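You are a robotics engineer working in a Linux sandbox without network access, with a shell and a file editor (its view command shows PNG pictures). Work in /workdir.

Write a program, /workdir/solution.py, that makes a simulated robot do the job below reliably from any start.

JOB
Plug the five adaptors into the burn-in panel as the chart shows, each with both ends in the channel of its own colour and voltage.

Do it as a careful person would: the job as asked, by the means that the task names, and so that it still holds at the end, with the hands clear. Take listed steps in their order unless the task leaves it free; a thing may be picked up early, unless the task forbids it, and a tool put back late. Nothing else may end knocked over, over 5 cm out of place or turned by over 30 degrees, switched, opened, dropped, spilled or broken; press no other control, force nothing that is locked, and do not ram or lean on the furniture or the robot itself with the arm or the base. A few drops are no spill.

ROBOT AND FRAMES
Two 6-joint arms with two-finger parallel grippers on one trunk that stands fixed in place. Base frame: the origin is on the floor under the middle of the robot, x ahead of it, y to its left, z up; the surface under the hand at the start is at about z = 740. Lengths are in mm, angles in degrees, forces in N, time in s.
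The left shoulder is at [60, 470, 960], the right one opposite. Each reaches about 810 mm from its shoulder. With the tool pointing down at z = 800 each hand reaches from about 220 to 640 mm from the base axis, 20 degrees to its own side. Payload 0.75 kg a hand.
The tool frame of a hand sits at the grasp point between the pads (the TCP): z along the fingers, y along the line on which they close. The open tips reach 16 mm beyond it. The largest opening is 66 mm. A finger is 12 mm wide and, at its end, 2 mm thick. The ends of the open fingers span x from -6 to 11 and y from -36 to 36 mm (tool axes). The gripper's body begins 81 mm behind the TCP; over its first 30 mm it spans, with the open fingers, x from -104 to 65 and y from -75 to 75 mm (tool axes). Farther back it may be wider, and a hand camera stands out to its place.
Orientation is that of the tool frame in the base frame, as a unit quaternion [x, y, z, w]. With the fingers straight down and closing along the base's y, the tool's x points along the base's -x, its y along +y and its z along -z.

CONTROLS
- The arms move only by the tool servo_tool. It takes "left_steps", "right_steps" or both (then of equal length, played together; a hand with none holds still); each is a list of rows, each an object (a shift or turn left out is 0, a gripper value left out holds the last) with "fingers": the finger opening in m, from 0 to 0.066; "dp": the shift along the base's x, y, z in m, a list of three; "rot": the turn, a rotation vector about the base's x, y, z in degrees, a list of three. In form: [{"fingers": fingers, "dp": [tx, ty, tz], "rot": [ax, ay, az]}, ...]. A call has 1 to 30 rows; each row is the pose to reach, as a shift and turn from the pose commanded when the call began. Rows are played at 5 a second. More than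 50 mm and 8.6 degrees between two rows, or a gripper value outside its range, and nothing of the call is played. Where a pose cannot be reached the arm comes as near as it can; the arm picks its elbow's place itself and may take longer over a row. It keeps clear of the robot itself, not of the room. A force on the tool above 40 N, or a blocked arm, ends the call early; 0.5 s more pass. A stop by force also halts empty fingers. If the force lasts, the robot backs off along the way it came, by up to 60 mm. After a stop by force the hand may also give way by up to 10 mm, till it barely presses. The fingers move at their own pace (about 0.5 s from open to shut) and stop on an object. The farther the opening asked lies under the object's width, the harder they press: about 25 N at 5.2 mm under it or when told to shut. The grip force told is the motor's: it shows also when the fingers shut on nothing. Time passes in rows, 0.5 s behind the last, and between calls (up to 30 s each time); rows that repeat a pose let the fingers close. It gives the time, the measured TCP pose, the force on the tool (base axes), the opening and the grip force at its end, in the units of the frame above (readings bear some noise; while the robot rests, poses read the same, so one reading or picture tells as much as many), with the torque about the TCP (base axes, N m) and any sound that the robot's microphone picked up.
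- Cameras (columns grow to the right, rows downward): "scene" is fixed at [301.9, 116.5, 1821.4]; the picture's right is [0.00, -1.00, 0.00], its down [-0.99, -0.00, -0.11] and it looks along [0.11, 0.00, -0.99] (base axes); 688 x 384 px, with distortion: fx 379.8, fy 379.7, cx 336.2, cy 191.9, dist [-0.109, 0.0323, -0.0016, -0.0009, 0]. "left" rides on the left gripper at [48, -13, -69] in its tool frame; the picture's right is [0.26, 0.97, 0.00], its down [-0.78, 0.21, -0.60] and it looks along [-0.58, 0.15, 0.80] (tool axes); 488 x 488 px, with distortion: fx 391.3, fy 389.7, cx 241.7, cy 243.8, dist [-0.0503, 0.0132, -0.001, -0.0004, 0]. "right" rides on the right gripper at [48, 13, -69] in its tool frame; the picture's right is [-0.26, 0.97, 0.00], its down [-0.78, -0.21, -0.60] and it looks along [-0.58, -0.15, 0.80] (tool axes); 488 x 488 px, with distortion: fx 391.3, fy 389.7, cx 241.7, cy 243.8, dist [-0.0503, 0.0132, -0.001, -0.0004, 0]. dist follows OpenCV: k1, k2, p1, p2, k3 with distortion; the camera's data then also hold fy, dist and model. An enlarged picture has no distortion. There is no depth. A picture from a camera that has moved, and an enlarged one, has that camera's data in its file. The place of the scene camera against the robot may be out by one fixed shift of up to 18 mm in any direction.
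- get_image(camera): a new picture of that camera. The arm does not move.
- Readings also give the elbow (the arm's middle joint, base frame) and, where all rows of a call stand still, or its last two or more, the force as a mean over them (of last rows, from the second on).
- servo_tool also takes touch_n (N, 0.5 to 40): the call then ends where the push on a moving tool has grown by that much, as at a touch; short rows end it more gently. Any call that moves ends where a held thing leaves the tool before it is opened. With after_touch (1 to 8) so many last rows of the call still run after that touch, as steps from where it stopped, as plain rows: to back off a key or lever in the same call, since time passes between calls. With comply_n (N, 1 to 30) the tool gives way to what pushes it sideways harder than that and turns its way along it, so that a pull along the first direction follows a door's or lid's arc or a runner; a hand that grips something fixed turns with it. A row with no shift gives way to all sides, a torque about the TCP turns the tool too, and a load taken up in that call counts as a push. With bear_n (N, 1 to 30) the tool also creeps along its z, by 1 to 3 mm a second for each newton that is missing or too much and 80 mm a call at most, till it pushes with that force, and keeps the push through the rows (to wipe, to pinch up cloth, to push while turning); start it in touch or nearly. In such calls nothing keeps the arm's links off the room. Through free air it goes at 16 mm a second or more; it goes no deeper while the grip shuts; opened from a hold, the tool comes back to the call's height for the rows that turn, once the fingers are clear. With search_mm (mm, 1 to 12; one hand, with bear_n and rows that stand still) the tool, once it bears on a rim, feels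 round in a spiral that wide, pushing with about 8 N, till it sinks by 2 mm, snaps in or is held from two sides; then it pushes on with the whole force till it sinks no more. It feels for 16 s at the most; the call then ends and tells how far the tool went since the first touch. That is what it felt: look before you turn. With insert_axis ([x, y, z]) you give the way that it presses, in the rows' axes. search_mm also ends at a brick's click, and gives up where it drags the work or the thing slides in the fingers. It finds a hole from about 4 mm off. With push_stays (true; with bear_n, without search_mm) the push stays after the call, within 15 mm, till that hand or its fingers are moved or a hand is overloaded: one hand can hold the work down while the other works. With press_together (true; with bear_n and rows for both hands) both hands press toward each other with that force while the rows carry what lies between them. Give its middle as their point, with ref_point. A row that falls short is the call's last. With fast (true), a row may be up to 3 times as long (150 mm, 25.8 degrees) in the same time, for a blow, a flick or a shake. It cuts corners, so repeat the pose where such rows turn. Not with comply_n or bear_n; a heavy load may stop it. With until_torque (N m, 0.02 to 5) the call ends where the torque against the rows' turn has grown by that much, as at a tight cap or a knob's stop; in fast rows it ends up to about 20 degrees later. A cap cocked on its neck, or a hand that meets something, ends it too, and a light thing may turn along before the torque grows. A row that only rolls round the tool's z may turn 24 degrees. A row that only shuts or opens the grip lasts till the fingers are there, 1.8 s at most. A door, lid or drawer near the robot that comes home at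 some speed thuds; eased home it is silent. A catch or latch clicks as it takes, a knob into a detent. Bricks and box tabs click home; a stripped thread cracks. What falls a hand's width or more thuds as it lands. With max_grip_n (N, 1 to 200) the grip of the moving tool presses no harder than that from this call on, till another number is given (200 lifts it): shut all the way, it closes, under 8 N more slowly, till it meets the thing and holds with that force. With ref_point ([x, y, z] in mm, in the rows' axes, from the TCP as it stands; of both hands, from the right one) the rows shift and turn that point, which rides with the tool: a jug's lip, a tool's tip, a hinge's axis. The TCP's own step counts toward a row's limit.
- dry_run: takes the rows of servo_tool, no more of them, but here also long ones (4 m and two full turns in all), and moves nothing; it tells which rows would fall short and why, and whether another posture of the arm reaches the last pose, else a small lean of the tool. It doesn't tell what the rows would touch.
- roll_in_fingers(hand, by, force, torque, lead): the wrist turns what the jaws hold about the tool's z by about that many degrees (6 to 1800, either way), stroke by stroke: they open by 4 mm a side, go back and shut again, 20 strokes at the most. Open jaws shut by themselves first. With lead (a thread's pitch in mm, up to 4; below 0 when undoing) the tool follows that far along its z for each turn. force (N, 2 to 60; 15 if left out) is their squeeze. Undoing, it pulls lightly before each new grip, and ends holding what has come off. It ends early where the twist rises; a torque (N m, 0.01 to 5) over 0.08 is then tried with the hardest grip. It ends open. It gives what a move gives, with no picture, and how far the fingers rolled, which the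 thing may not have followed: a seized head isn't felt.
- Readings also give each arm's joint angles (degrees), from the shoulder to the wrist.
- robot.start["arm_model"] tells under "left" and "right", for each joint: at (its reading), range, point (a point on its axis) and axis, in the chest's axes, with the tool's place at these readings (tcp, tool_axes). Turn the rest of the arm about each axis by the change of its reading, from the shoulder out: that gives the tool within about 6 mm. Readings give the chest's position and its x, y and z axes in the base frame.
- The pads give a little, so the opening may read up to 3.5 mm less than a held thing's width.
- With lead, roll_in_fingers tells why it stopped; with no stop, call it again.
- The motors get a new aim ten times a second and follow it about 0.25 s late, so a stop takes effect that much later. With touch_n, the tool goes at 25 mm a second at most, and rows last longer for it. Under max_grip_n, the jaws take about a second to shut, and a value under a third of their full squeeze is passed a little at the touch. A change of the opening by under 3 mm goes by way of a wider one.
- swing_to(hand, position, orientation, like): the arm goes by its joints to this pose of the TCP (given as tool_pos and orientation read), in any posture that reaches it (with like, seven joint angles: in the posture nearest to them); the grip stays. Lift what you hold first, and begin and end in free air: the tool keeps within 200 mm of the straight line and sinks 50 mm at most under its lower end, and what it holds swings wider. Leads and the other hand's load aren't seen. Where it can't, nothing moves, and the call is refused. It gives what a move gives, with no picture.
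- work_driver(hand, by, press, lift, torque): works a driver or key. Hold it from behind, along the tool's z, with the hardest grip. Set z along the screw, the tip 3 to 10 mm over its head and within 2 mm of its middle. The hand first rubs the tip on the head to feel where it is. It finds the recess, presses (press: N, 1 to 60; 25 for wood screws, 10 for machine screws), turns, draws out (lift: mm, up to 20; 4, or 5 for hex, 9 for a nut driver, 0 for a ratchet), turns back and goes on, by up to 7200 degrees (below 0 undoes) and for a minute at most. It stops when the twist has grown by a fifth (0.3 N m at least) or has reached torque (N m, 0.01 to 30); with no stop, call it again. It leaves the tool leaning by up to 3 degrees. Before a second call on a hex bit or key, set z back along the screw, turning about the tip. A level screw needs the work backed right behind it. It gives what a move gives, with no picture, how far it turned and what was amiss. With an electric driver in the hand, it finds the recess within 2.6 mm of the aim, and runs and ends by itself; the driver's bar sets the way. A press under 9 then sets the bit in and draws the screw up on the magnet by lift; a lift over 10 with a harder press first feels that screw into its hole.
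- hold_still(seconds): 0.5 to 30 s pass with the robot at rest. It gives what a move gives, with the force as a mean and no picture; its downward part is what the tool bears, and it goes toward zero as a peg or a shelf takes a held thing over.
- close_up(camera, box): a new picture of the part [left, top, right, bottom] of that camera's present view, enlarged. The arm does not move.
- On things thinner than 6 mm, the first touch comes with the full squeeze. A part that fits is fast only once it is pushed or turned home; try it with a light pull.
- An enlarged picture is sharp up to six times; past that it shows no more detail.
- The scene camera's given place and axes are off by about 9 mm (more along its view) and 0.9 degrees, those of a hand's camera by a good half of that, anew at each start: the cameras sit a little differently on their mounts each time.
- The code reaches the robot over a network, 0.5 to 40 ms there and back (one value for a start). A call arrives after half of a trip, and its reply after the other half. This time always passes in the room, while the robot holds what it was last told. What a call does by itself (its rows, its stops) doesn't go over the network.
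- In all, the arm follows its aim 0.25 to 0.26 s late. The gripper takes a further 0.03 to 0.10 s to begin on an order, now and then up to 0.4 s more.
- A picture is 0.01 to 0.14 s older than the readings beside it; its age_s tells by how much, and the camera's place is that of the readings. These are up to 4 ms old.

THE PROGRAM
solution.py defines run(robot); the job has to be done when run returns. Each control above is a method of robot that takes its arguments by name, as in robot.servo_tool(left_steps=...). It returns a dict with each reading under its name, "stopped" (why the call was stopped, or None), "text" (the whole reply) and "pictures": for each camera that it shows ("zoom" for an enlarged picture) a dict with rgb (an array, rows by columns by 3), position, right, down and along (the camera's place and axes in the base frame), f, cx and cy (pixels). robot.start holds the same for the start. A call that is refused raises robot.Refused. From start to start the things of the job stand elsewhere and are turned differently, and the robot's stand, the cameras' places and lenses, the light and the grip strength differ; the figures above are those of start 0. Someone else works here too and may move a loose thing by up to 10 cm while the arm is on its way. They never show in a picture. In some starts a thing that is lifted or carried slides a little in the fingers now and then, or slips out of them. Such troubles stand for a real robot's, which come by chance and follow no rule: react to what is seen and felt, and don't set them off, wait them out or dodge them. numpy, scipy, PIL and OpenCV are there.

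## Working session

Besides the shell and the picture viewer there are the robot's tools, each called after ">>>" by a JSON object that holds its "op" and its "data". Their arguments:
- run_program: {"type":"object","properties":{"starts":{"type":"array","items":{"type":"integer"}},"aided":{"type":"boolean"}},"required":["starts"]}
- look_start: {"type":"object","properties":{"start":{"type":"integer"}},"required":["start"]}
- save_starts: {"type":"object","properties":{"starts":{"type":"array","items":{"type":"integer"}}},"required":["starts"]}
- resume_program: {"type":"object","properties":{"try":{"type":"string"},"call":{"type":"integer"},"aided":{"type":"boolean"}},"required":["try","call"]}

Start 0 reads:
time: 0.0
left_tool_pos: [437.7, 358.6, 1059.1]
left_orientation: [0.001, 1.0, 0.004, -0.01]
left_contact_force: [-1.0, -0.5, -0.1]
left_torque: [0.0, -0.06, 0.02]
left_gripper_width: 65.8
left_finger_force: 0.0
left_joint angles: [16.4, 7.5, 0.0, 80.8, 0.0, 93.0, 16.3]
left_elbow: [153.5, 443.7, 1246.4]
right_tool_pos: [286.4, -31.8, 1055.0]
right_orientation: [-0.004, 1.0, -0.01, -0.006]
right_contact_force: [1.2, 0.1, 0.3]
right_torque: [-0.01, -0.01, 0.0]
right_gripper_width: 66.2
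right_finger_force: 0.0
right_joint angles: [62.7, 31.0, 0.0, 45.9, 0.1, 104.4, 62.2]
right_elbow: [153.7, -289.1, 1188.6]
chest position: [-0.1, 0.0, 959.9]
chest axes: [[1.0, -0.0002, 0.0], [0.0002, 1.0, 0.0], [0.0, 0.0, 1.0]]
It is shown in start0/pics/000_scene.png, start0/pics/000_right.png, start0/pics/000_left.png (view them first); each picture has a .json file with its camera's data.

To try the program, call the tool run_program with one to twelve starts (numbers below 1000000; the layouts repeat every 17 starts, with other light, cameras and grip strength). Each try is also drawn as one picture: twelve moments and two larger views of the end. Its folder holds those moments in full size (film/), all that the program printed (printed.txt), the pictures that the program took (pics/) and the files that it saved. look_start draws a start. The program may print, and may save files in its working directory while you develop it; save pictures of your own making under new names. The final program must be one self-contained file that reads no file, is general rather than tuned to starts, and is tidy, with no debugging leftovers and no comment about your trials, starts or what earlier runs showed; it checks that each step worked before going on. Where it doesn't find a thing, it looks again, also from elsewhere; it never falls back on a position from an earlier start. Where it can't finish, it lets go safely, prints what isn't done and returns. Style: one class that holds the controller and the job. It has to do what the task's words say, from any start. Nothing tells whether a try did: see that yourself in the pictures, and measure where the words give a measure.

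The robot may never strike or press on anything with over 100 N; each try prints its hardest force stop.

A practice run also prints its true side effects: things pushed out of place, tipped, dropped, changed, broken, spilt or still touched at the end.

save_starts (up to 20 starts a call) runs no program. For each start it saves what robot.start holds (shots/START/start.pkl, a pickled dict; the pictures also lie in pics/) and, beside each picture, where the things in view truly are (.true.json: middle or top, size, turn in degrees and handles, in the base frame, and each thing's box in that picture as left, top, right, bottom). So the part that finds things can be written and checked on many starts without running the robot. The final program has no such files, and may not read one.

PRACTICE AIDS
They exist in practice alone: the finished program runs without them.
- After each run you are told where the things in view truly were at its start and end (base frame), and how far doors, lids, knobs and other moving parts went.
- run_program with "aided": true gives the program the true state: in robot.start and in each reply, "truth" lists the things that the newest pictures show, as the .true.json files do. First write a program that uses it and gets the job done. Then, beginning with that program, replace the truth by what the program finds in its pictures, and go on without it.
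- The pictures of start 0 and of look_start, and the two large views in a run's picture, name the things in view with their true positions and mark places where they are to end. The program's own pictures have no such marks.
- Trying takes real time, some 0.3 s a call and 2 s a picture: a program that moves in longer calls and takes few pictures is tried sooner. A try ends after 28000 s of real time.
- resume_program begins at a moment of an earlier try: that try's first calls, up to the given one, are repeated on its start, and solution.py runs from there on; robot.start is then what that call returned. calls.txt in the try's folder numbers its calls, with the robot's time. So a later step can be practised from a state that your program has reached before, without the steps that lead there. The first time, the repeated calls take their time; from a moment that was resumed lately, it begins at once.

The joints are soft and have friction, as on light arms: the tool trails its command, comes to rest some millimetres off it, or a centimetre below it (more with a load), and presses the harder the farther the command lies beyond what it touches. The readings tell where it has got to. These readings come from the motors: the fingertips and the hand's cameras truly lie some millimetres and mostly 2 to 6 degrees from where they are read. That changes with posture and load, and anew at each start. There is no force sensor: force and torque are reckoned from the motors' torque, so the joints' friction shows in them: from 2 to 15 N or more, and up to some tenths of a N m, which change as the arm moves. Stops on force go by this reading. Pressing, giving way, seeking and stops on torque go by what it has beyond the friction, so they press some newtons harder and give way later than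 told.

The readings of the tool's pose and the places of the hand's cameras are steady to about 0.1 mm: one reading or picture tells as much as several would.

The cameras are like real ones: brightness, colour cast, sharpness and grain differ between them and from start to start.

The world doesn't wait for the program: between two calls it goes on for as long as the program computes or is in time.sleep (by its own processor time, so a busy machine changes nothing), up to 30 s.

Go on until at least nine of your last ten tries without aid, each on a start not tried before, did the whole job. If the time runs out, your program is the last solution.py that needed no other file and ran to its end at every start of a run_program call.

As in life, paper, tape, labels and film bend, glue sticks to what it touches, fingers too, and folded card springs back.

```bash
cd /workdir; ls -laR . | head -50; cat start0/pics/*.json; nproc; free -g; python3 -V
```

```text
.:
total 16
drwxr-xr-x  4 agent agent 4096 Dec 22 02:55 .
drwxr-xr-x 22 root  root  4096 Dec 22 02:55 ..
drwxr-xr-x  2 agent agent 4096 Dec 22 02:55 pics
drwxr-xr-x  3 agent agent 4096 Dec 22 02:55 start0

./pics:
total 8
drwxr-xr-x 2 agent agent 4096 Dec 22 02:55 .
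drwxr-xr-x 4 agent agent 4096 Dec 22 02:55 ..

./start0:
total 12
drwxr-xr-x 3 agent agent 4096 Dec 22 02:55 .
drwxr-xr-x 4 agent agent 4096 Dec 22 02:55 ..
drwxr-xr-x 2 agent agent 4096 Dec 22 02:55 pics

./start0/pics:
total 920
drwxr-xr-x 2 agent agent   4096 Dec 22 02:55 .
drwxr-xr-x 3 agent agent   4096 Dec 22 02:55 ..
-rw-r--r-- 1 agent agent    275 Jan  1  1970 000_left.json
-rw-r--r-- 1 agent agent 275688 Jan  1  1970 000_left.png
-rw-r--r-- 1 agent agent    275 Jan  1  1970 000_right.json
-rw-r--r-- 1 agent agent 302598 Jan  1  1970 000_right.png
-rw-r--r-- 1 agent agent    272 Jan  1  1970 000_scene.json
-rw-r--r-- 1 agent agent 339568 Jan  1  1970 000_scene.png
{"position": [390.4, 345.4, 1128.3], "right": [-0.2539, 0.9671, 0.0121], "down": [0.7884, 0.1996, 0.5819], "along": [0.5603, 0.1572, -0.8132], "f": 391.3, "cx": 241.7, "cy": 243.8, "fy": 389.7, "dist": [-0.0503, 0.0132, -0.001, -0.0004, 0], "model": "radial", "age_s": 0.086}{"position": [238.5, -18.8, 1124.4], "right": [0.2499, 0.9681, -0.0204], "down": [0.7838, -0.19, 0.5911], "along": [0.5684, -0.1637, -0.8063], "f": 391.3, "cx": 241.7, "cy": 243.8, "fy": 389.7, "dist": [-0.0503, 0.0132, -0.001, -0.0004, 0], "model": "radial", "age_s": 0.106}{"position": [301.9, 116.5, 1821.4], "right": [0.0014, -1.0, 0.0], "down": [-0.9937, -0.0014, -0.1124], "along": [0.1124, 0.0002, -0.9937], "f": 379.8, "cx": 336.2, "cy": 191.9, "fy": 379.7, "dist": [-0.109, 0.0323, -0.0016, -0.0009, 0], "model": "radial", "age_s": 0.076}2
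               total        used        free      shared  buff/cache   available
Mem:               3           0           3           0           0           3
Swap:              0           0           0
Python 3.13.15
```

View /workdir/start0/pics/000_scene.png

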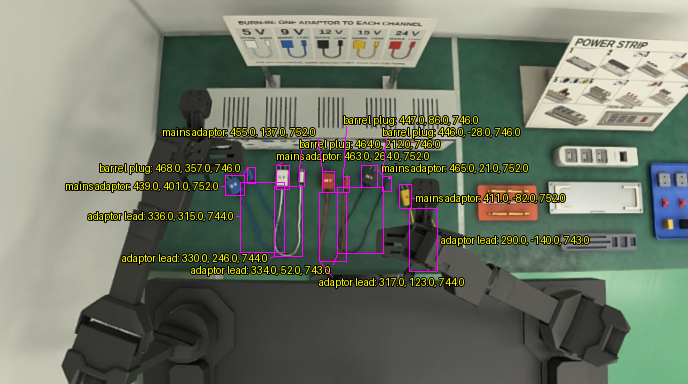

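View /workdir/start0/pics/000_right.png

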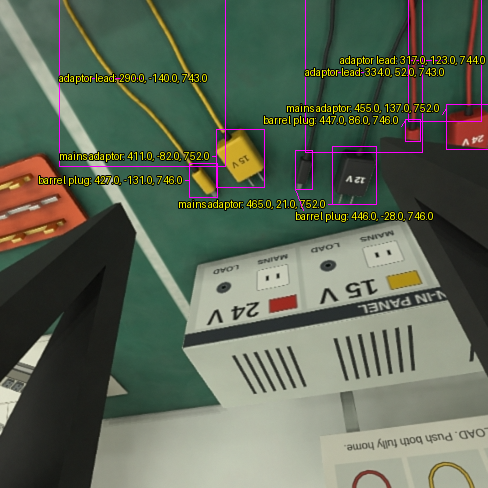

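View /workdir/start0/pics/000_left.png

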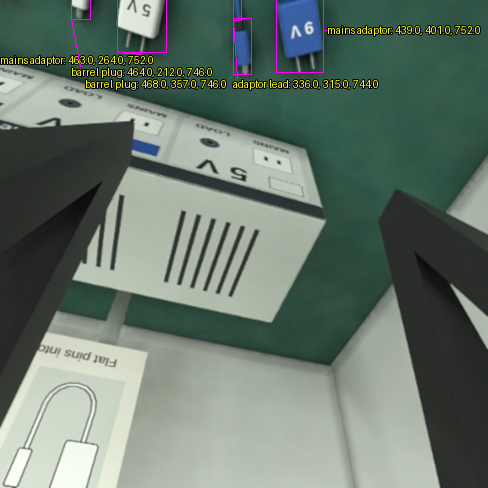

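>>> {"op": "save_starts", "data": {"starts": [0,1,2,3,4,5,6,7,8,9,10,11,12,13,14,15,16]}}

```text
shots/0: start.pkl, pics/000_scene.true.json, pics/000_right.true.json, pics/000_left.true.json
shots/1: start.pkl, pics/000_scene.true.json, pics/000_right.true.json, pics/000_left.true.json
shots/2: start.pkl, pics/000_scene.true.json, pics/000_right.true.json, pics/000_left.true.json
shots/3: start.pkl, pics/000_scene.true.json, pics/000_right.true.json, pics/000_left.true.json
shots/4: start.pkl, pics/000_scene.true.json, pics/000_right.true.json, pics/000_left.true.json
shots/5: start.pkl, pics/000_scene.true.json, pics/000_right.true.json, pics/000_left.true.json
shots/6: start.pkl, pics/000_scene.true.json, pics/000_right.true.json, pics/000_left.true.json
shots/7: start.pkl, pics/000_scene.true.json, pics/000_right.true.json, pics/000_left.true.json
shots/8: start.pkl, pics/000_scene.true.json, pics/000_right.true.json, pics/000_left.true.json
shots/9: start.pkl, pics/000_scene.true.json, pics/000_right.true.json, pics/000_left.true.json
shots/10: start.pkl, pics/000_scene.true.json, pics/000_right.true.json, pics/000_left.true.json
shots/11: start.pkl, pics/000_scene.true.json, pics/000_right.true.json, pics/000_left.true.json
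shots/12: start.pkl, pics/000_scene.true.json, pics/000_right.true.json, pics/000_left.true.json
shots/13: start.pkl, pics/000_scene.true.json, pics/000_right.true.json, pics/000_left.true.json
shots/14: start.pkl, pics/000_scene.true.json, pics/000_right.true.json, pics/000_left.true.json
shots/15: start.pkl, pics/000_scene.true.json, pics/000_right.true.json, pics/000_left.true.json
shots/16: start.pkl, pics/000_scene.true.json, pics/000_right.true.json, pics/000_left.true.json
```

>>> {"op": "look_start", "data": {"start": 1}}

```text
time: 0.0
left_tool_pos: [282.0, 215.9, 1142.9]
left_orientation: [0.001, 1.0, 0.008, -0.007]
left_contact_force: [0.0, -0.2, 0.6]
left_torque: [0.03, -0.01, 0.05]
left_gripper_width: 66.2
left_finger_force: 0.0
left_joint angles: [48.9, -1.3, 0.0, 75.5, 0.0, 107.0, 48.7]
left_elbow: [90.6, 431.1, 1262.5]
right_tool_pos: [287.0, 6.7, 1025.2]
right_orientation: [-0.004, 1.0, -0.011, -0.006]
right_contact_force: [0.1, 0.0, 1.0]
right_torque: [0.01, -0.04, -0.02]
right_gripper_width: 66.1
right_finger_force: 0.1
right_joint angles: [64.5, 41.7, 0.0, 32.8, 0.1, 107.0, 64.1]
right_elbow: [165.5, -250.2, 1143.5]
chest position: [0.1, -0.1, 960.1]
chest axes: [[1.0, -0.0002, 0.0], [0.0002, 1.0, 0.0], [0.0, 0.0, 1.0]]
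pictures: runs/002_start1/pics/000_scene.png, runs/002_start1/pics/000_right.png, runs/002_start1/pics/000_left.png
```

```bash
cd /workdir; cat shots/0/pics/000_scene.true.json; echo; cat shots/0/pics/000_right.true.json; echo; python3 -c "
import pickle
s=pickle.load(open('shots/0/start.pkl','rb'))
for k,v in s.items():
    if k=='pictures':
        for c,p in v.items(): print(c,{a:(b if a!='rgb' else b.shape) for a,b in p.items()})
    else: print(k,':',v)
"; ls shots/0 shots/0/pics; pip list 2>/dev/null
```

```text
{"time_s": 0.0, "things": [{"name": "adaptor lead", "centre": [330.0, 246.0, 744.0], "corners": [[427.0, 265.0, 752.0], [251.0, 274.0, 745.0], [247.0, 231.0, 743.0], [438.0, 213.0, 746.0]], "top_z": 752.0, "box": [274, 186, 302, 256]}, {"name": "mains adaptor", "centre": [463.0, 264.0, 752.0], "size": [32.0, 24.0, 58.0], "yaw": -92.0, "tilt": 90, "foot_top_z": [740.0, 764.0], "box": [276, 165, 289, 189]}, {"name": "barrel plug", "centre": [464.0, 212.0, 746.0], "size": [13.0, 13.0, 38.0], "yaw": -93.0, "tilt": 90, "foot_top_z": [740.0, 753.0], "box": [299, 169, 304, 186]}, {"name": "adaptor lead", "centre": [336.0, 315.0, 744.0], "corners": [[445.0, 346.0, 746.0], [408.0, 382.0, 752.0], [253.0, 295.0, 742.0], [276.0, 261.0, 743.0]], "top_z": 752.0, "box": [240, 182, 284, 252]}, {"name": "mains adaptor", "centre": [439.0, 401.0, 752.0], "size": [32.0, 24.0, 58.0], "yaw": -59.0, "tilt": 90, "foot_top_z": [740.0, 764.0], "box": [225, 175, 244, 195]}, {"name": "barrel plug", "centre": [468.0, 357.0, 746.0], "size": [13.0, 13.0, 38.0], "yaw": -65.0, "tilt": 90, "foot_top_z": [740.0, 753.0], "box": [247, 167, 255, 183]}, {"name": "adaptor lead", "centre": [334.0, 52.0, 743.0], "corners": [[432.0, 36.0, 752.0], [270.0, 106.0, 742.0], [252.0, 63.0, 742.0], [423.0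, -17.0, 746.0]], "top_z": 752.0, "box": [337, 187, 383, 253]}, {"name": "mains adaptor", "centre": [465.0, 21.0, 752.0], "size": [32.0, 24.0, 58.0], "yaw": -114.0, "tilt": 90, "foot_top_z": [740.0, 764.0], "box": [361, 165, 377, 187]}, {"name": "barrel plug", "centre": [446.0, -28.0, 746.0], "size": [13.0, 13.0, 38.0], "yaw": -116.0, "tilt": 90, "foot_top_z": [740.0, 753.0], "box": [382, 176, 391, 191]}, {"name": "adaptor lead", "centre": [290.0, -140.0, 743.0], "corners": [[402.0, -138.0, 746.0], [376.0, -91.0, 752.0], [210.0, -132.0, 742.0], [217.0, -180.0, 742.0]], "top_z": 752.0, "box": [409, 208, 437, 271]}, {"name": "mains adaptor", "centre": [411.0, -82.0, 752.0], "size": [32.0, 24.0, 58.0], "yaw": -76.0, "tilt": 90, "foot_top_z": [740.0, 764.0], "box": [399, 184, 411, 208]}, {"name": "barrel plug", "centre": [427.0, -131.0, 746.0], "size": [13.0, 13.0, 38.0], "yaw": -76.0, "tilt": 90, "foot_top_z": [740.0, 753.0]}, {"name": "adaptor lead", "centre": [317.0, 123.0, 744.0], "corners": [[419.0, 138.0, 752.0], [236.0, 154.0, 742.0], [235.0, 110.0, 744.0], [421.0, 89.0, 746.0]], "top_z": 752.0, "box": [319, 192, 346, 261]}, {"name": "mains adaptor", "centre": [455.0, 137.0, 752.0], "size": [32.0, 24.0, 58.0], "yaw": -92.0, "tilt": 90, "foot_top_z": [740.0, 764.0], "box": [322, 171, 334, 192]}, {"name": "barrel plug", "centre": [447.0, 86.0, 746.0], "size": [13.0, 13.0, 38.0], "yaw": -97.0, "tilt": 90, "foot_top_z": [740.0, 753.0], "box": [343, 176, 349, 192]}]}
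{"time_s": 0.0, "things": [{"name": "adaptor lead", "centre": [330.0, 246.0, 744.0], "corners": [[427.0, 265.0, 752.0], [251.0, 274.0, 745.0], [247.0, 231.0, 743.0], [438.0, 213.0, 746.0]], "top_z": 752.0}, {"name": "mains adaptor", "centre": [463.0, 264.0, 752.0], "size": [32.0, 24.0, 58.0], "yaw": -92.0, "tilt": 90, "foot_top_z": [740.0, 764.0]}, {"name": "barrel plug", "centre": [464.0, 212.0, 746.0], "size": [13.0, 13.0, 38.0], "yaw": -93.0, "tilt": 90, "foot_top_z": [740.0, 753.0]}, {"name": "adaptor lead", "centre": [336.0, 315.0, 744.0], "corners": [[445.0, 346.0, 746.0], [408.0, 382.0, 752.0], [253.0, 295.0, 742.0], [276.0, 261.0, 743.0]], "top_z": 752.0}, {"name": "mains adaptor", "centre": [439.0, 401.0, 752.0], "size": [32.0, 24.0, 58.0], "yaw": -59.0, "tilt": 90, "foot_top_z": [740.0, 764.0]}, {"name": "barrel plug", "centre": [468.0, 357.0, 746.0], "size": [13.0, 13.0, 38.0], "yaw": -65.0, "tilt": 90, "foot_top_z": [740.0, 753.0]}, {"name": "adaptor lead", "centre": [334.0, 52.0, 743.0], "corners": [[432.0, 36.0, 752.0], [270.0, 106.0, 742.0], [252.0, 63.0, 742.0], [423.0, -17.0, 746.0]], "top_z": 752.0, "box": [305, -7, 422, 152]}, {"name": "mains adaptor", "centre": [465.0, 21.0, 752.0], "size": [32.0, 24.0, 58.0], "yaw": -114.0, "tilt": 90, "foot_top_z": [740.0, 764.0], "box": [332, 146, 376, 204]}, {"name": "barrel plug", "centre": [446.0, -28.0, 746.0], "size": [13.0, 13.0, 38.0], "yaw": -116.0, "tilt": 90, "foot_top_z": [740.0, 753.0], "box": [295, 150, 312, 189]}, {"name": "adaptor lead", "centre": [290.0, -140.0, 743.0], "corners": [[402.0, -138.0, 746.0], [376.0, -91.0, 752.0], [210.0, -132.0, 742.0], [217.0, -180.0, 742.0]], "top_z": 752.0, "box": [59, -8, 225, 166]}, {"name": "mains adaptor", "centre": [411.0, -82.0, 752.0], "size": [32.0, 24.0, 58.0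], "yaw": -76.0, "tilt": 90, "foot_top_z": [740.0, 764.0], "box": [216, 129, 264, 187]}, {"name": "barrel plug", "centre": [427.0, -131.0, 746.0], "size": [13.0, 13.0, 38.0], "yaw": -76.0, "tilt": 90, "foot_top_z": [740.0, 753.0], "box": [189, 163, 217, 197]}, {"name": "adaptor lead", "centre": [317.0, 123.0, 744.0], "corners": [[419.0, 138.0, 752.0], [236.0, 154.0, 742.0], [235.0, 110.0, 744.0], [421.0, 89.0, 746.0]], "top_z": 752.0, "box": [408, -6, 481, 121]}, {"name": "mains adaptor", "centre": [455.0, 137.0, 752.0], "size": [32.0, 24.0, 58.0], "yaw": -92.0, "tilt": 90, "foot_top_z": [740.0, 764.0], "box": [446, 104, 491, 149]}, {"name": "barrel plug", "centre": [447.0, 86.0, 746.0], "size": [13.0, 13.0, 38.0], "yaw": -97.0, "tilt": 90, "foot_top_z": [740.0, 753.0], "box": [405, 119, 420, 141]}]}
stopped : None
text : time: 0.0
left_tool_pos: [437.7, 358.6, 1059.1]
left_orientation: [0.001, 1.0, 0.004, -0.01]
left_contact_force: [-1.0, -0.5, -0.1]
left_torque: [0.0, -0.06, 0.02]
left_gripper_width: 65.8
left_finger_force: 0.0
left_joint angles: [16.4, 7.5, 0.0, 80.8, 0.0, 93.0, 16.3]
left_elbow: [153.5, 443.7, 1246.4]
right_tool_pos: [286.4, -31.8, 1055.0]
right_orientation: [-0.004, 1.0, -0.01, -0.006]
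right_contact_force: [1.2, 0.1, 0.3]
right_torque: [-0.01, -0.01, 0.0]
right_gripper_width: 66.2
right_finger_force: 0.0
right_joint angles: [62.7, 31.0, 0.0, 45.9, 0.1, 104.4, 62.2]
right_elbow: [153.7, -289.1, 1188.6]
chest position: [-0.1, 0.0, 959.9]
chest axes: [[1.0, -0.0002, 0.0], [0.0002, 1.0, 0.0], [0.0, 0.0, 1.0]]
time : 0.0
left_tool_pos : [437.7, 358.6, 1059.1]
left_orientation : [0.001, 1.0, 0.004, -0.01]
left_contact_force : [-1.0, -0.5, -0.1]
left_torque : [0.0, -0.06, 0.02]
left_gripper_width : 65.8
left_finger_force : 0.0
left_joint angles : [16.4, 7.5, 0.0, 80.8, 0.0, 93.0, 16.3]
left_elbow : [153.5, 443.7, 1246.4]
right_tool_pos : [286.4, -31.8, 1055.0]
right_orientation : [-0.004, 1.0, -0.01, -0.006]
right_contact_force : [1.2, 0.1, 0.3]
right_torque : [-0.01, -0.01, 0.0]
right_gripper_width : 66.2
right_finger_force : 0.0
right_joint angles : [62.7, 31.0, 0.0, 45.9, 0.1, 104.4, 62.2]
right_elbow : [153.7, -289.1, 1188.6]
chest position : [-0.1, 0.0, 959.9]
chest axes : [[1.0, -0.0002, 0.0], [0.0002, 1.0, 0.0], [0.0, 0.0, 1.0]]
scene {'position': array([ 301.9,  116.5, 1821.4]), 'right': array([ 0.0014, -1.    ,  0.    ]), 'down': array([-0.9937, -0.0014, -0.1124]), 'along': array([ 1.124e-01,  2.000e-04, -9.937e-01]), 'f': 379.8, 'cx': 336.2, 'cy': 191.9, 'fy': 379.7, 'dist': array([-0.109 ,  0.0323, -0.0016, -0.0009,  0.    ]), 'model': 'radial', 'age_s': 0.076, 'rgb': (384, 688, 3)}
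right {'position': array([ 238.5,  -18.8, 1124.4]), 'right': array([ 0.2499,  0.9681, -0.0204]), 'down': array([ 0.7838, -0.19  ,  0.5911]), 'along': array([ 0.5684, -0.1637, -0.8063]), 'f': 391.3, 'cx': 241.7, 'cy': 243.8, 'fy': 389.7, 'dist': array([-0.0503,  0.0132, -0.001 , -0.0004,  0.    ]), 'model': 'radial', 'age_s': 0.106, 'rgb': (488, 488, 3)}
left {'position': array([ 390.4,  345.4, 1128.3]), 'right': array([-0.2539,  0.9671,  0.0121]), 'down': array([0.7884, 0.1996, 0.5819]), 'along': array([ 0.5603,  0.1572, -0.8132]), 'f': 391.3, 'cx': 241.7, 'cy': 243.8, 'fy': 389.7, 'dist': array([-0.0503,  0.0132, -0.001 , -0.0004,  0.    ]), 'model': 'radial', 'age_s': 0.086, 'rgb': (488, 488, 3)}
arm_model : {'left': {'at': [16.43, 7.48, 0.0, 80.79, -0.02, 92.98, 16.33], 'range': [[-175.0, 175.0], [-104.0, 70.0], [0.0, 0.0], [2.0, 178.0], [-175.0, 175.0], [-105.0, 126.0], [-175.0, 175.0]], 'point': [[60.0, 470.0, -48.0], [60.0, 470.0, 0.0], [60.0, 470.0, 0.0], [154.1, 442.3, 289.7], [345.8, 385.7, 295.7], [441.7, 357.4, 298.8], [439.5, 358.1, 194.0]], 'axis': [[0.0, 0.0, -1.0], [0.2829, 0.9592, 0.0], [0.0, 0.0, 0.0], [0.2829, 0.9592, 0.0], [-0.9587, 0.2827, -0.0302], [0.2829, 0.9592, 0.0003], [0.0208, -0.0065, 0.9998]], 'slides': [False, False, False, False, False, False, False], 'tcp': [437.6, 358.7, 99.1], 'tool_axes': [[-0.9998, 0.0009, 0.02], [0.001, 1.0, 0.0065], [-0.02, 0.0065, -0.9998]]}, 'right': {'at': [62.65, 30.98, 0.0, 45.91, 0.12, 104.4, 62.22], 'range': [[-175.0, 175.0], [-104.0, 70.0], [0.0, 0.0], [2.0, 178.0], [-175.0, 175.0], [-105.0, 126.0], [-175.0, 175.0]], 'point': [[60.0, -470.0, -48.1], [60.0, -470.0, 0.0], [60.0, -470.0, 0.0], [154.4, -287.5, 226.6], [243.9, -114.5, 272.0], [288.6, -28.0, 294.6], [287.4, -30.0, 189.9]], 'axis': [[0.0, 0.0, 1.0],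 [-0.8882, 0.4594, 0.0], [0.0, 0.0, 0.0], [-0.8882, 0.4594, 0.0], [0.4474, 0.8651, 0.2269], [-0.8884, 0.459, 0.002], [-0.012, -0.019, -0.9997]], 'slides': [False, False, False, False, False, False, False], 'tcp': [286.3, -31.8, 94.9], 'tool_axes': [[-0.9999, -0.0072, 0.0114], [-0.0074, 0.9998, -0.0189], [-0.0112, -0.019, -0.9998]]}}
shots/0:
pics
start.pkl

shots/0/pics:
000_left.json
000_left.png
000_left.true.json
000_right.json
000_right.png
000_right.true.json
000_scene.json
000_scene.png
000_scene.true.json
```

View /workdir/runs/002_start1/pics/000_scene.png

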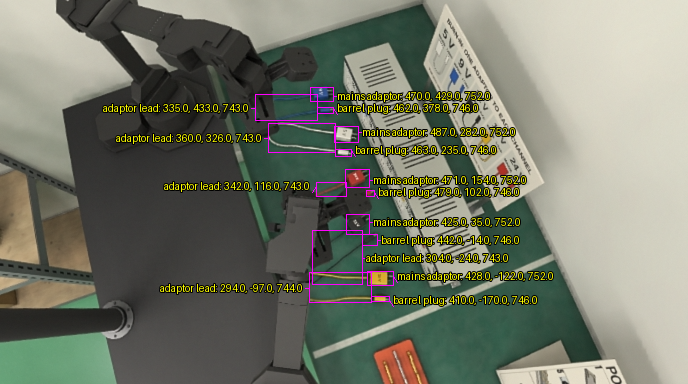

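```bash
cd /workdir; mkdir -p v; cat > mont.py <<'E'
import pickle,numpy as np,cv2
ims=[];
for i in range(17):
    s=pickle.load(open(f'shots/{i}/start.pkl','rb'))
    p=s['pictures']['scene']
    print(i,p['position'],p['along'],p['f'],p['rgb'].shape,s['left_tool_pos'],s['right_tool_pos'],s['chest position'], s['pictures']['left']['f'],s['pictures']['left']['rgb'].shape)
    im=p['rgb'][:,:,::-1].copy(); cv2.putText(im,str(i),(5,25),0,1,(0,0,255),2); ims.append(im)
ims.append(ims[0]*0)
for k in range(3):
    a=ims[k*6:k*6+6]
    cv2.imwrite(f'v/m{k}.png',np.vstack([np.hstack(a[j*2:j*2+2]) for j in range(3)]))
E
python3 mont.py; python3 -c "import numpy,scipy,cv2,PIL;print(numpy.__version__,scipy.__version__,cv2.__version__)"; python3 -c "import matplotlib"; python3 -c "import torch"; which gcc
```

```text
0 [ 301.9  116.5 1821.4] [ 1.124e-01  2.000e-04 -9.937e-01] 379.8 (384, 688, 3) [437.7, 358.6, 1059.1] [286.4, -31.8, 1055.0] [-0.1, 0.0, 959.9] 391.3 (488, 488, 3)
1 [ 303.7 -137.4 1779.3] [ 0.0954  0.2589 -0.9612] 397.6 (384, 688, 3) [282.0, 215.9, 1142.9] [287.0, 6.7, 1025.2] [0.1, -0.1, 960.1] 391.3 (488, 488, 3)
2 [ 301.7  -16.7 1808.9] [ 0.0734  0.1338 -0.9883] 362.7 (384, 688, 3) [328.7, 298.8, 1148.7] [286.9, -21.0, 1060.2] [-0.1, -0.1, 960.3] 391.3 (488, 488, 3)
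3 [ 296.4   38.8 1816. ] [ 0.0804  0.0829 -0.9933] 328.1 (384, 688, 3) [328.4, 343.7, 1117.4] [287.2, 5.6, 1025.1] [-0.1, -0.4, 960.0] 391.3 (488, 488, 3)
4 [ 277.1  -53.9 1798.7] [ 0.1018  0.1738 -0.9795] 358.3 (384, 688, 3) [426.3, 319.9, 1057.1] [349.6, -41.0, 1025.1] [-0.0, 0.0, 960.1] 391.3 (488, 488, 3)
5 [ 303.4  105.3 1821.2] [ 0.1058  0.0118 -0.9943] 357.5 (384, 688, 3) [307.7, 284.3, 1151.4] [287.3, 1.0, 1025.2] [0.0, 0.1, 959.9] 391.3 (488, 488, 3)
6 [ 282.5  319.5 1798. ] [ 0.1339 -0.2497 -0.959 ] 427.7 (384, 688, 3) [273.5, 226.0, 1158.8] [350.1, -32.7, 1025.1] [-0.1, -0.1, 960.0] 391.3 (488, 488, 3)
7 [ 266.5  208.2 1813.4] [ 0.0958 -0.1101 -0.9893] 317.8 (384, 688, 3) [373.9, 403.2, 1052.1] [348.9, -41.9, 1025.4] [-0.1, 0.1, 959.8] 391.3 (488, 488, 3)
8 [-114.7   33.8 1480.4] [ 0.6174  0.2261 -0.7535] 301.2 (384, 688, 3) [386.2, 338.9, 1053.4] [350.4, -26.6, 1025.1] [0.0, 0.0, 960.0] 391.3 (488, 488, 3)
9 [ 281.3  -57.7 1798.3] [ 0.098   0.1773 -0.9793] 362.8 (384, 688, 3) [281.1, 215.8, 1134.2] [351.1, -18.5, 1025.3] [0.1, 0.0, 960.0] 391.3 (488, 488, 3)
10 [ 154.   181.1 2151.4] [ 0.1926 -0.0383 -0.9805] 479.8 (384, 688, 3) [321.7, 268.9, 1123.8] [287.2, 0.8, 1025.4] [0.0, 0.1, 960.1] 391.3 (488, 488, 3)
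11 [-121.8   -3.1 1465.9] [ 0.5299 -0.019  -0.8478] 300.9 (384, 688, 3) [312.3, 336.7, 1127.4] [346.4, -61.7, 1025.3] [0.1, 0.0, 960.1] 391.3 (488, 488, 3)
12 [-128.5   24.8 1463.1] [ 0.4793  0.1515 -0.8645] 293.7 (384, 688, 3) [335.6, 250.5, 1080.2] [287.3, -19.3, 1066.0] [-0.1, 0.0, 959.9] 391.3 (488, 488, 3)
13 [ 273.5 -109.  1784. ] [ 0.113   0.2313 -0.9663] 375.2 (384, 688, 3) [323.4, 266.3, 1103.8] [350.6, -30.1, 1025.0] [0.4, 0.0, 960.1] 391.3 (488, 488, 3)
14 [ 143.9 -289.  2074.4] [ 0.1918  0.3165 -0.929 ] 480.1 (384, 688, 3) [309.5, 282.2, 1116.5] [287.1, -3.7, 1025.2] [0.1, -0.0, 959.9] 391.3 (488, 488, 3)
15 [ 293.2   55.3 1817.3] [ 0.0884  0.0687 -0.9937] 321.2 (384, 688, 3) [330.3, 256.5, 1119.3] [287.4, -4.3, 1025.0] [0.0, 0.1, 960.0] 391.3 (488, 488, 3)
16 [ 268.9  356.  1787. ] [ 0.1168 -0.229  -0.9664] 364.2 (384, 688, 3) [335.2, 363.0, 1117.4] [350.7, -24.8, 1025.4] [0.1, -0.2, 960.1] 391.3 (488, 488, 3)
2.3.5 1.16.1 4.12.0Traceback (most recent call last):
  File "<string>", line 1, in <module>
    import matplotlib
ModuleNotFoundError: No module named 'matplotlib'
Traceback (most recent call last):
  File "<string>", line 1, in <module>
    import torch
ModuleNotFoundError: No module named 'torch'
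which: no gcc in (/usr/local/sbin:/usr/local/bin:/usr/sbin:/usr/bin:/sbin:/bin)
```

View /workdir/v/m0.png

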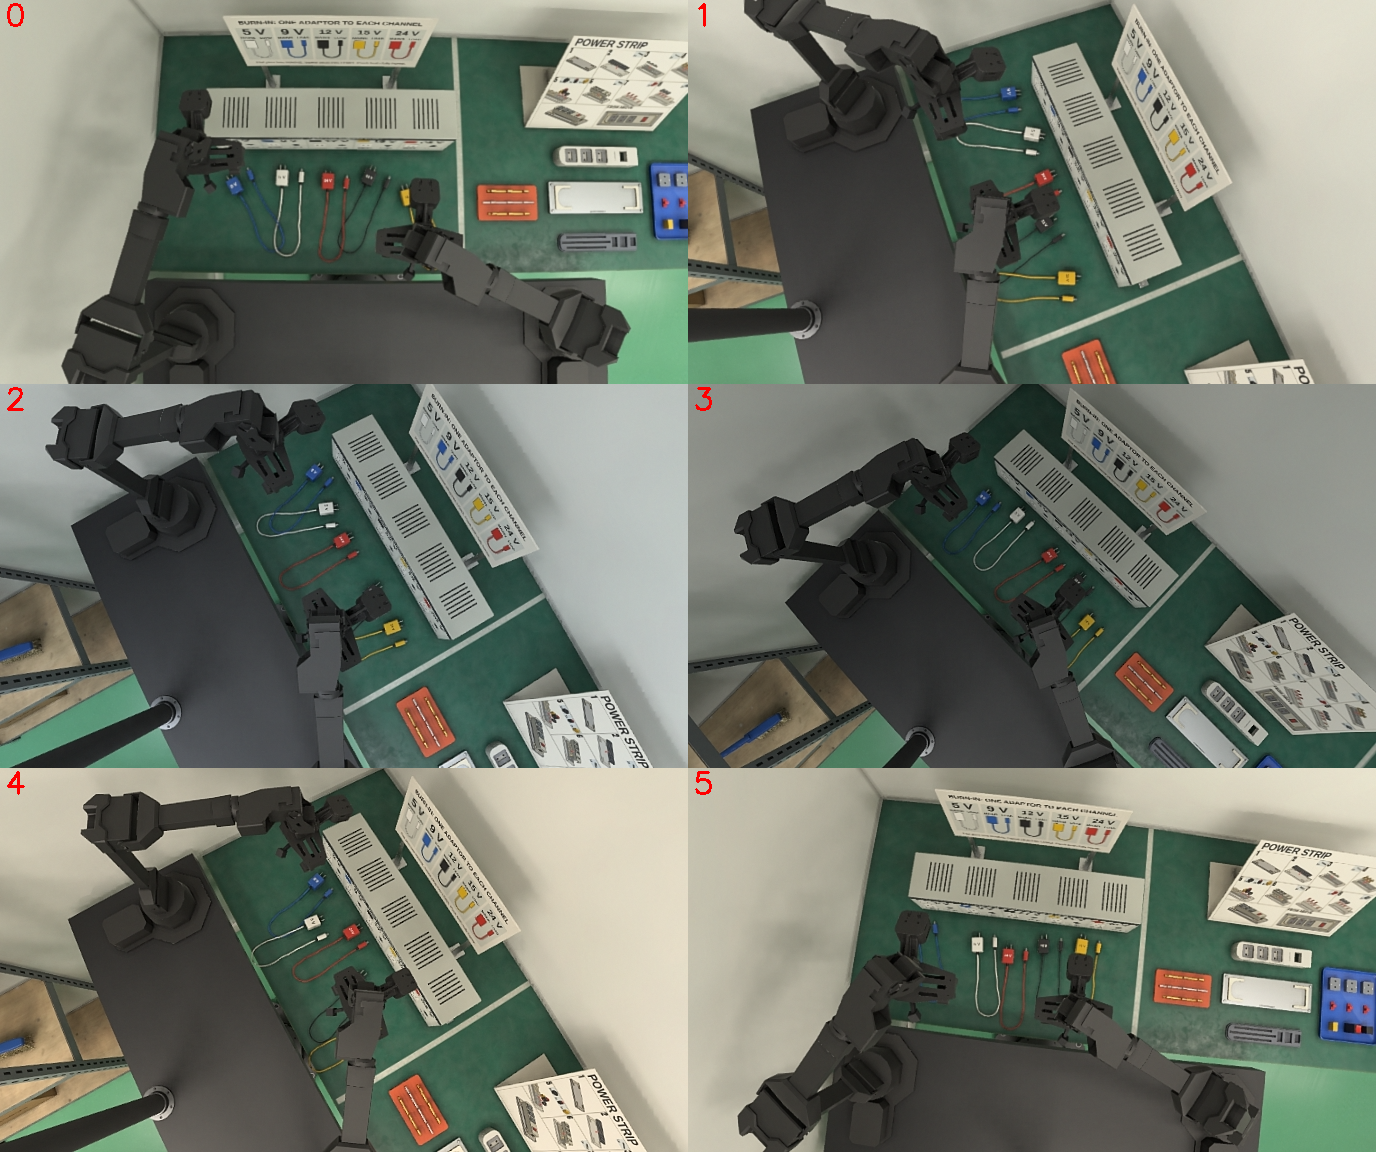

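View /workdir/v/m1.png

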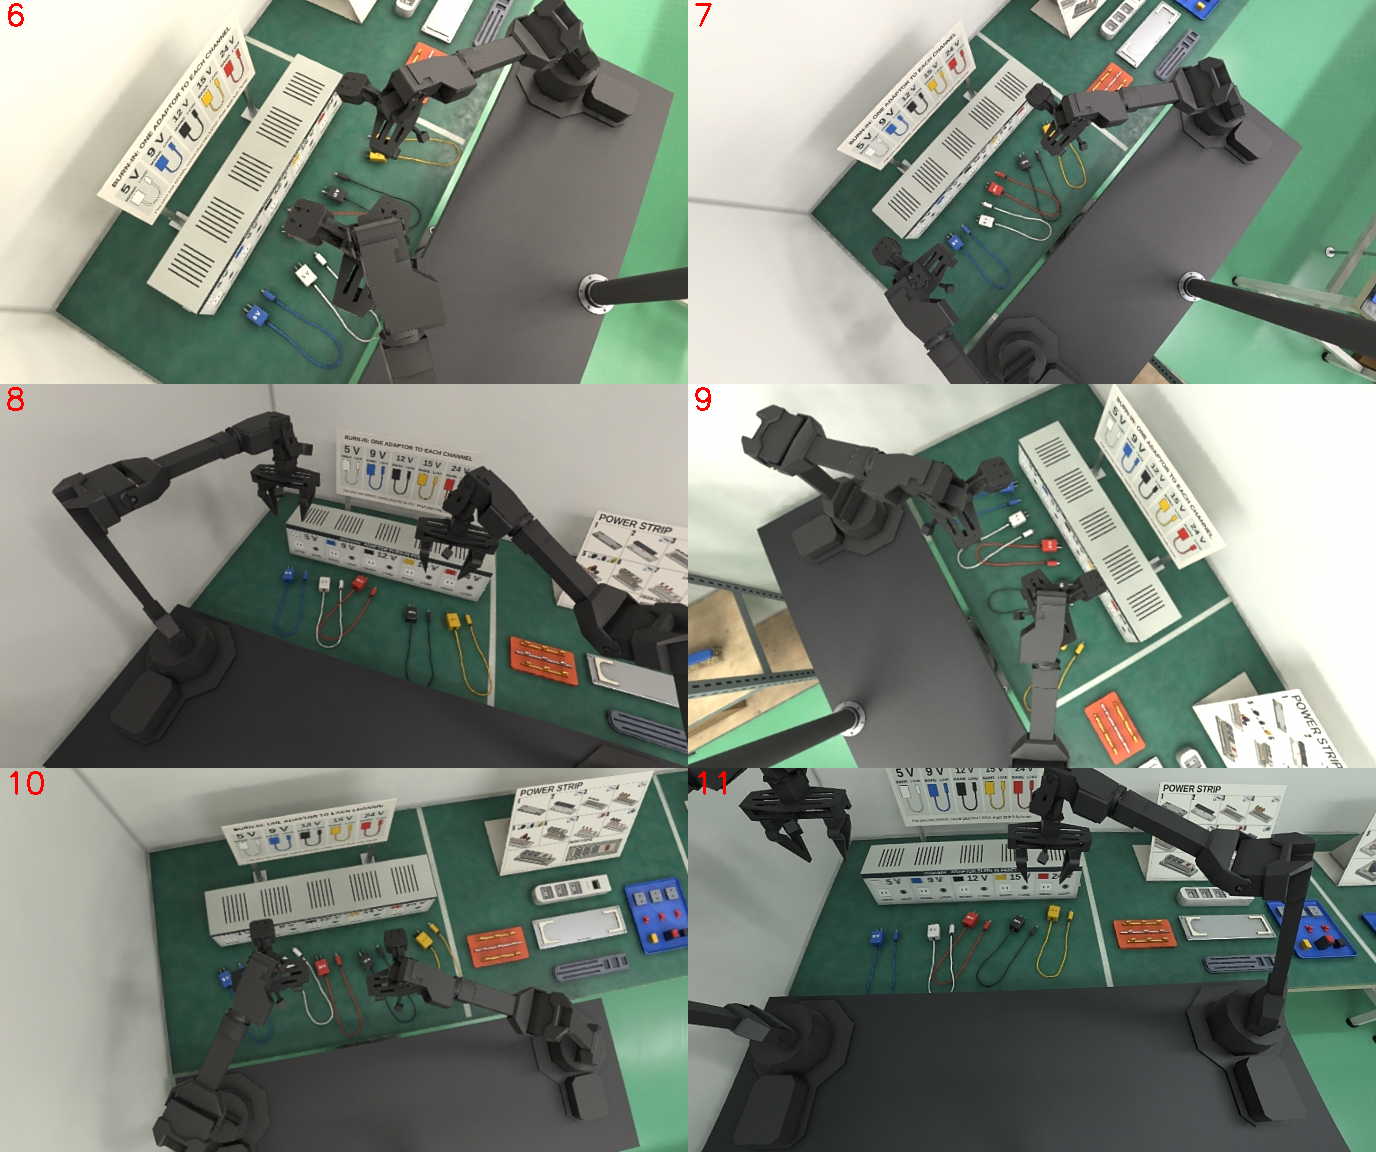

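View /workdir/v/m2.png

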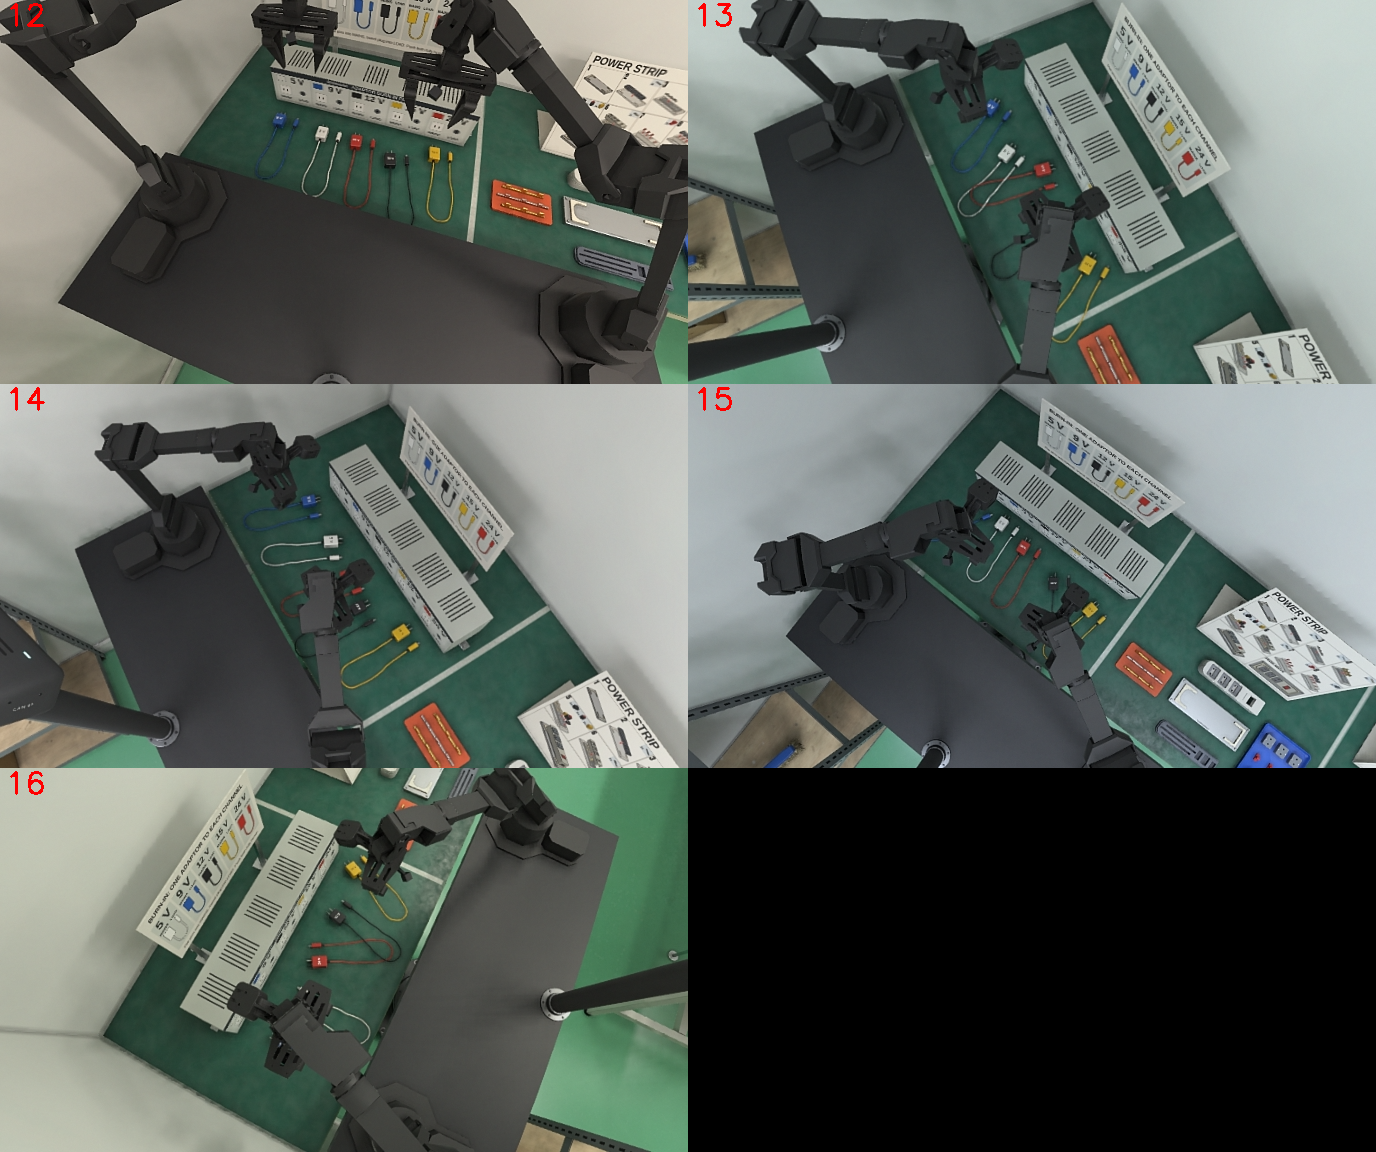

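```bash
cd /workdir; python3 - <<'E'
import json
for i in range(17):
    t=json.load(open(f'shots/{i}/pics/000_scene.true.json'))['things']
    names=set(x['name'] for x in t)
    print(i,' | '.join(f"{x['name'][0]} {x['centre'][0]:.0f},{x['centre'][1]:.0f} {x['yaw']+90:.0f}" for x in t if 'yaw' in x), names if len(names)>3 else '')
E
python3 - <<'E'
import pickle,numpy as np,cv2
for cam in ('left','right'):
    ims=[]
    for i in range(1,13):
        s=pickle.load(open(f'/workdir/shots/{i}/start.pkl','rb'))
        ims.append(cv2.rotate(s['pictures'][cam]['rgb'][:,:,::-1],cv2.ROTATE_180))
    cv2.imwrite(f'/workdir/v/{cam}.png',np.vstack([np.hstack(ims[j*4:j*4+4]) for j in range(3)]))
E
```

```text
0 m 463,264 -2 | b 464,212 -3 | m 439,401 31 | b 468,357 25 | m 465,21 -24 | b 446,-28 -26 | m 411,-82 14 | b 427,-131 14 | m 455,137 -2 | b 447,86 -7 
1 m 487,282 -31 | b 463,235 -31 | m 470,429 -13 | b 462,378 -13 | m 425,35 15 | b 442,-14 14 | m 428,-122 -23 | b 410,-170 -24 | m 471,154 4 | b 479,102 4 
2 m 448,302 -22 | b 432,252 -22 | m 469,426 20 | b 491,379 21 | m 442,23 11 | b 449,-28 6 | m 444,-95 -9 | b 440,-147 -10 | m 441,196 0 | b 445,145 0 
3 m 492,297 0 | b 496,245 0 | m 453,420 4 | b 461,369 4 | m 473,6 0 | b 477,-46 0 | m 402,-107 0 | b 406,-159 0 | m 471,127 -13 | b 463,75 -13 
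4 m 404,255 -6 | b 404,203 -4 | m 478,371 17 | b 489,319 20 | m 431,37 16 | b 449,-12 16 | m 402,-78 3 | b 409,-129 3 | m 491,172 2 | b 497,120 2 | b 358,-375 0 {'barrel plug', 'bus bar', 'mains adaptor', 'adaptor lead'}
5 m 454,261 8 | b 465,210 8 | m 469,447 14 | b 485,397 14 | m 473,62 2 | b 479,11 2 | m 486,-52 -4 | b 486,-104 -4 | m 431,164 2 | b 436,112 2 
6 m 401,260 -20 | b 387,210 -20 | m 455,397 -6 | b 453,345 -6 | m 434,53 4 | b 442,1 4 | m 392,-90 24 | b 416,-136 24 | m 475,182 23 | b 499,136 23 | e 390,-375 0 {'barrel plug', 'mains adaptor', 'earth bar', 'adaptor lead'}
7 m 411,257 24 | b 441,214 19 | m 441,370 -6 | b 439,318 -6 | m 441,21 -29 | b 418,-25 -30 | m 449,-115 -28 | b 428,-163 -28 | m 457,157 14 | b 474,108 14 | b 358,-375 0 {'barrel plug', 'bus bar', 'mains adaptor', 'adaptor lead'}
8 m 447,282 17 | b 465,233 16 | m 443,404 15 | b 460,355 15 | m 424,1 9 | b 437,-50 9 | m 440,-116 21 | b 462,-163 21 | m 488,176 -17 | b 470,127 -7 | b 358,-375 0 {'barrel plug', 'bus bar', 'mains adaptor', 'adaptor lead'}
9 m 451,283 1 | b 456,231 0 | m 473,390 -12 | b 466,338 -12 | m 463,38 -25 | b 444,-11 -25 | m 390,-91 28 | b 418,-135 28 | m 494,162 -28 | b 473,114 -30 
10 m 453,268 35 | b 485,228 35 | m 444,446 16 | b 462,397 16 | m 424,30 18 | b 444,-19 18 | m 455,-150 32 | b 486,-192 32 | m 429,161 9 | b 440,110 9 
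11 m 421,248 6 | b 430,197 2 | m 406,414 4 | b 413,363 4 | m 440,-2 -35 | b 414,-46 -35 | m 478,-111 -16 | b 467,-162 -17 | m 460,138 -28 | b 439,91 -28 | b 358,-375 0 {'barrel plug', 'bus bar', 'mains adaptor', 'adaptor lead'}
12 m 441,245 3 | b 448,194 3 | m 450,393 3 | b 457,342 3 | m 409,23 14 | b 425,-26 14 | m 474,-100 7 | b 483,-151 7 | m 442,137 8 | b 453,86 8 
13 m 399,264 28 | b 421,226 26 | m 418,416 31 | b 448,373 31 | m 444,30 -4 | b 413,6 25 | m 461,-118 33 | b 492,-160 33 | m 473,170 -11 | b 467,118 -11 | b 358,-375 0 {'barrel plug', 'bus bar', 'mains adaptor', 'adaptor lead'}
14 m 447,267 -26 | b 427,219 -26 | m 459,425 -19 | b 446,375 -19 | m 408,46 -3 | b 410,-6 -3 | m 474,-78 3 | b 480,-130 3 | m 435,146 -9 | b 430,95 -9 
15 m 489,303 3 | b 495,251 2 | m 494,406 -28 | b 473,359 -28 | m 434,45 37 | b 468,6 37 | m 442,-110 -10 | b 436,-162 -10 | m 469,195 7 | b 479,144 7 
16 m 430,309 -3 | b 430,257 -3 | m 422,412 -5 | b 422,360 -5 | m 448,15 -12 | b 437,-35 -14 | m 473,-148 -27 | b 453,-196 -27 | m 432,167 30 | b 462,124 30 | e 390,-375 0 {'barrel plug', 'mains adaptor', 'earth bar', 'adaptor lead'}
```

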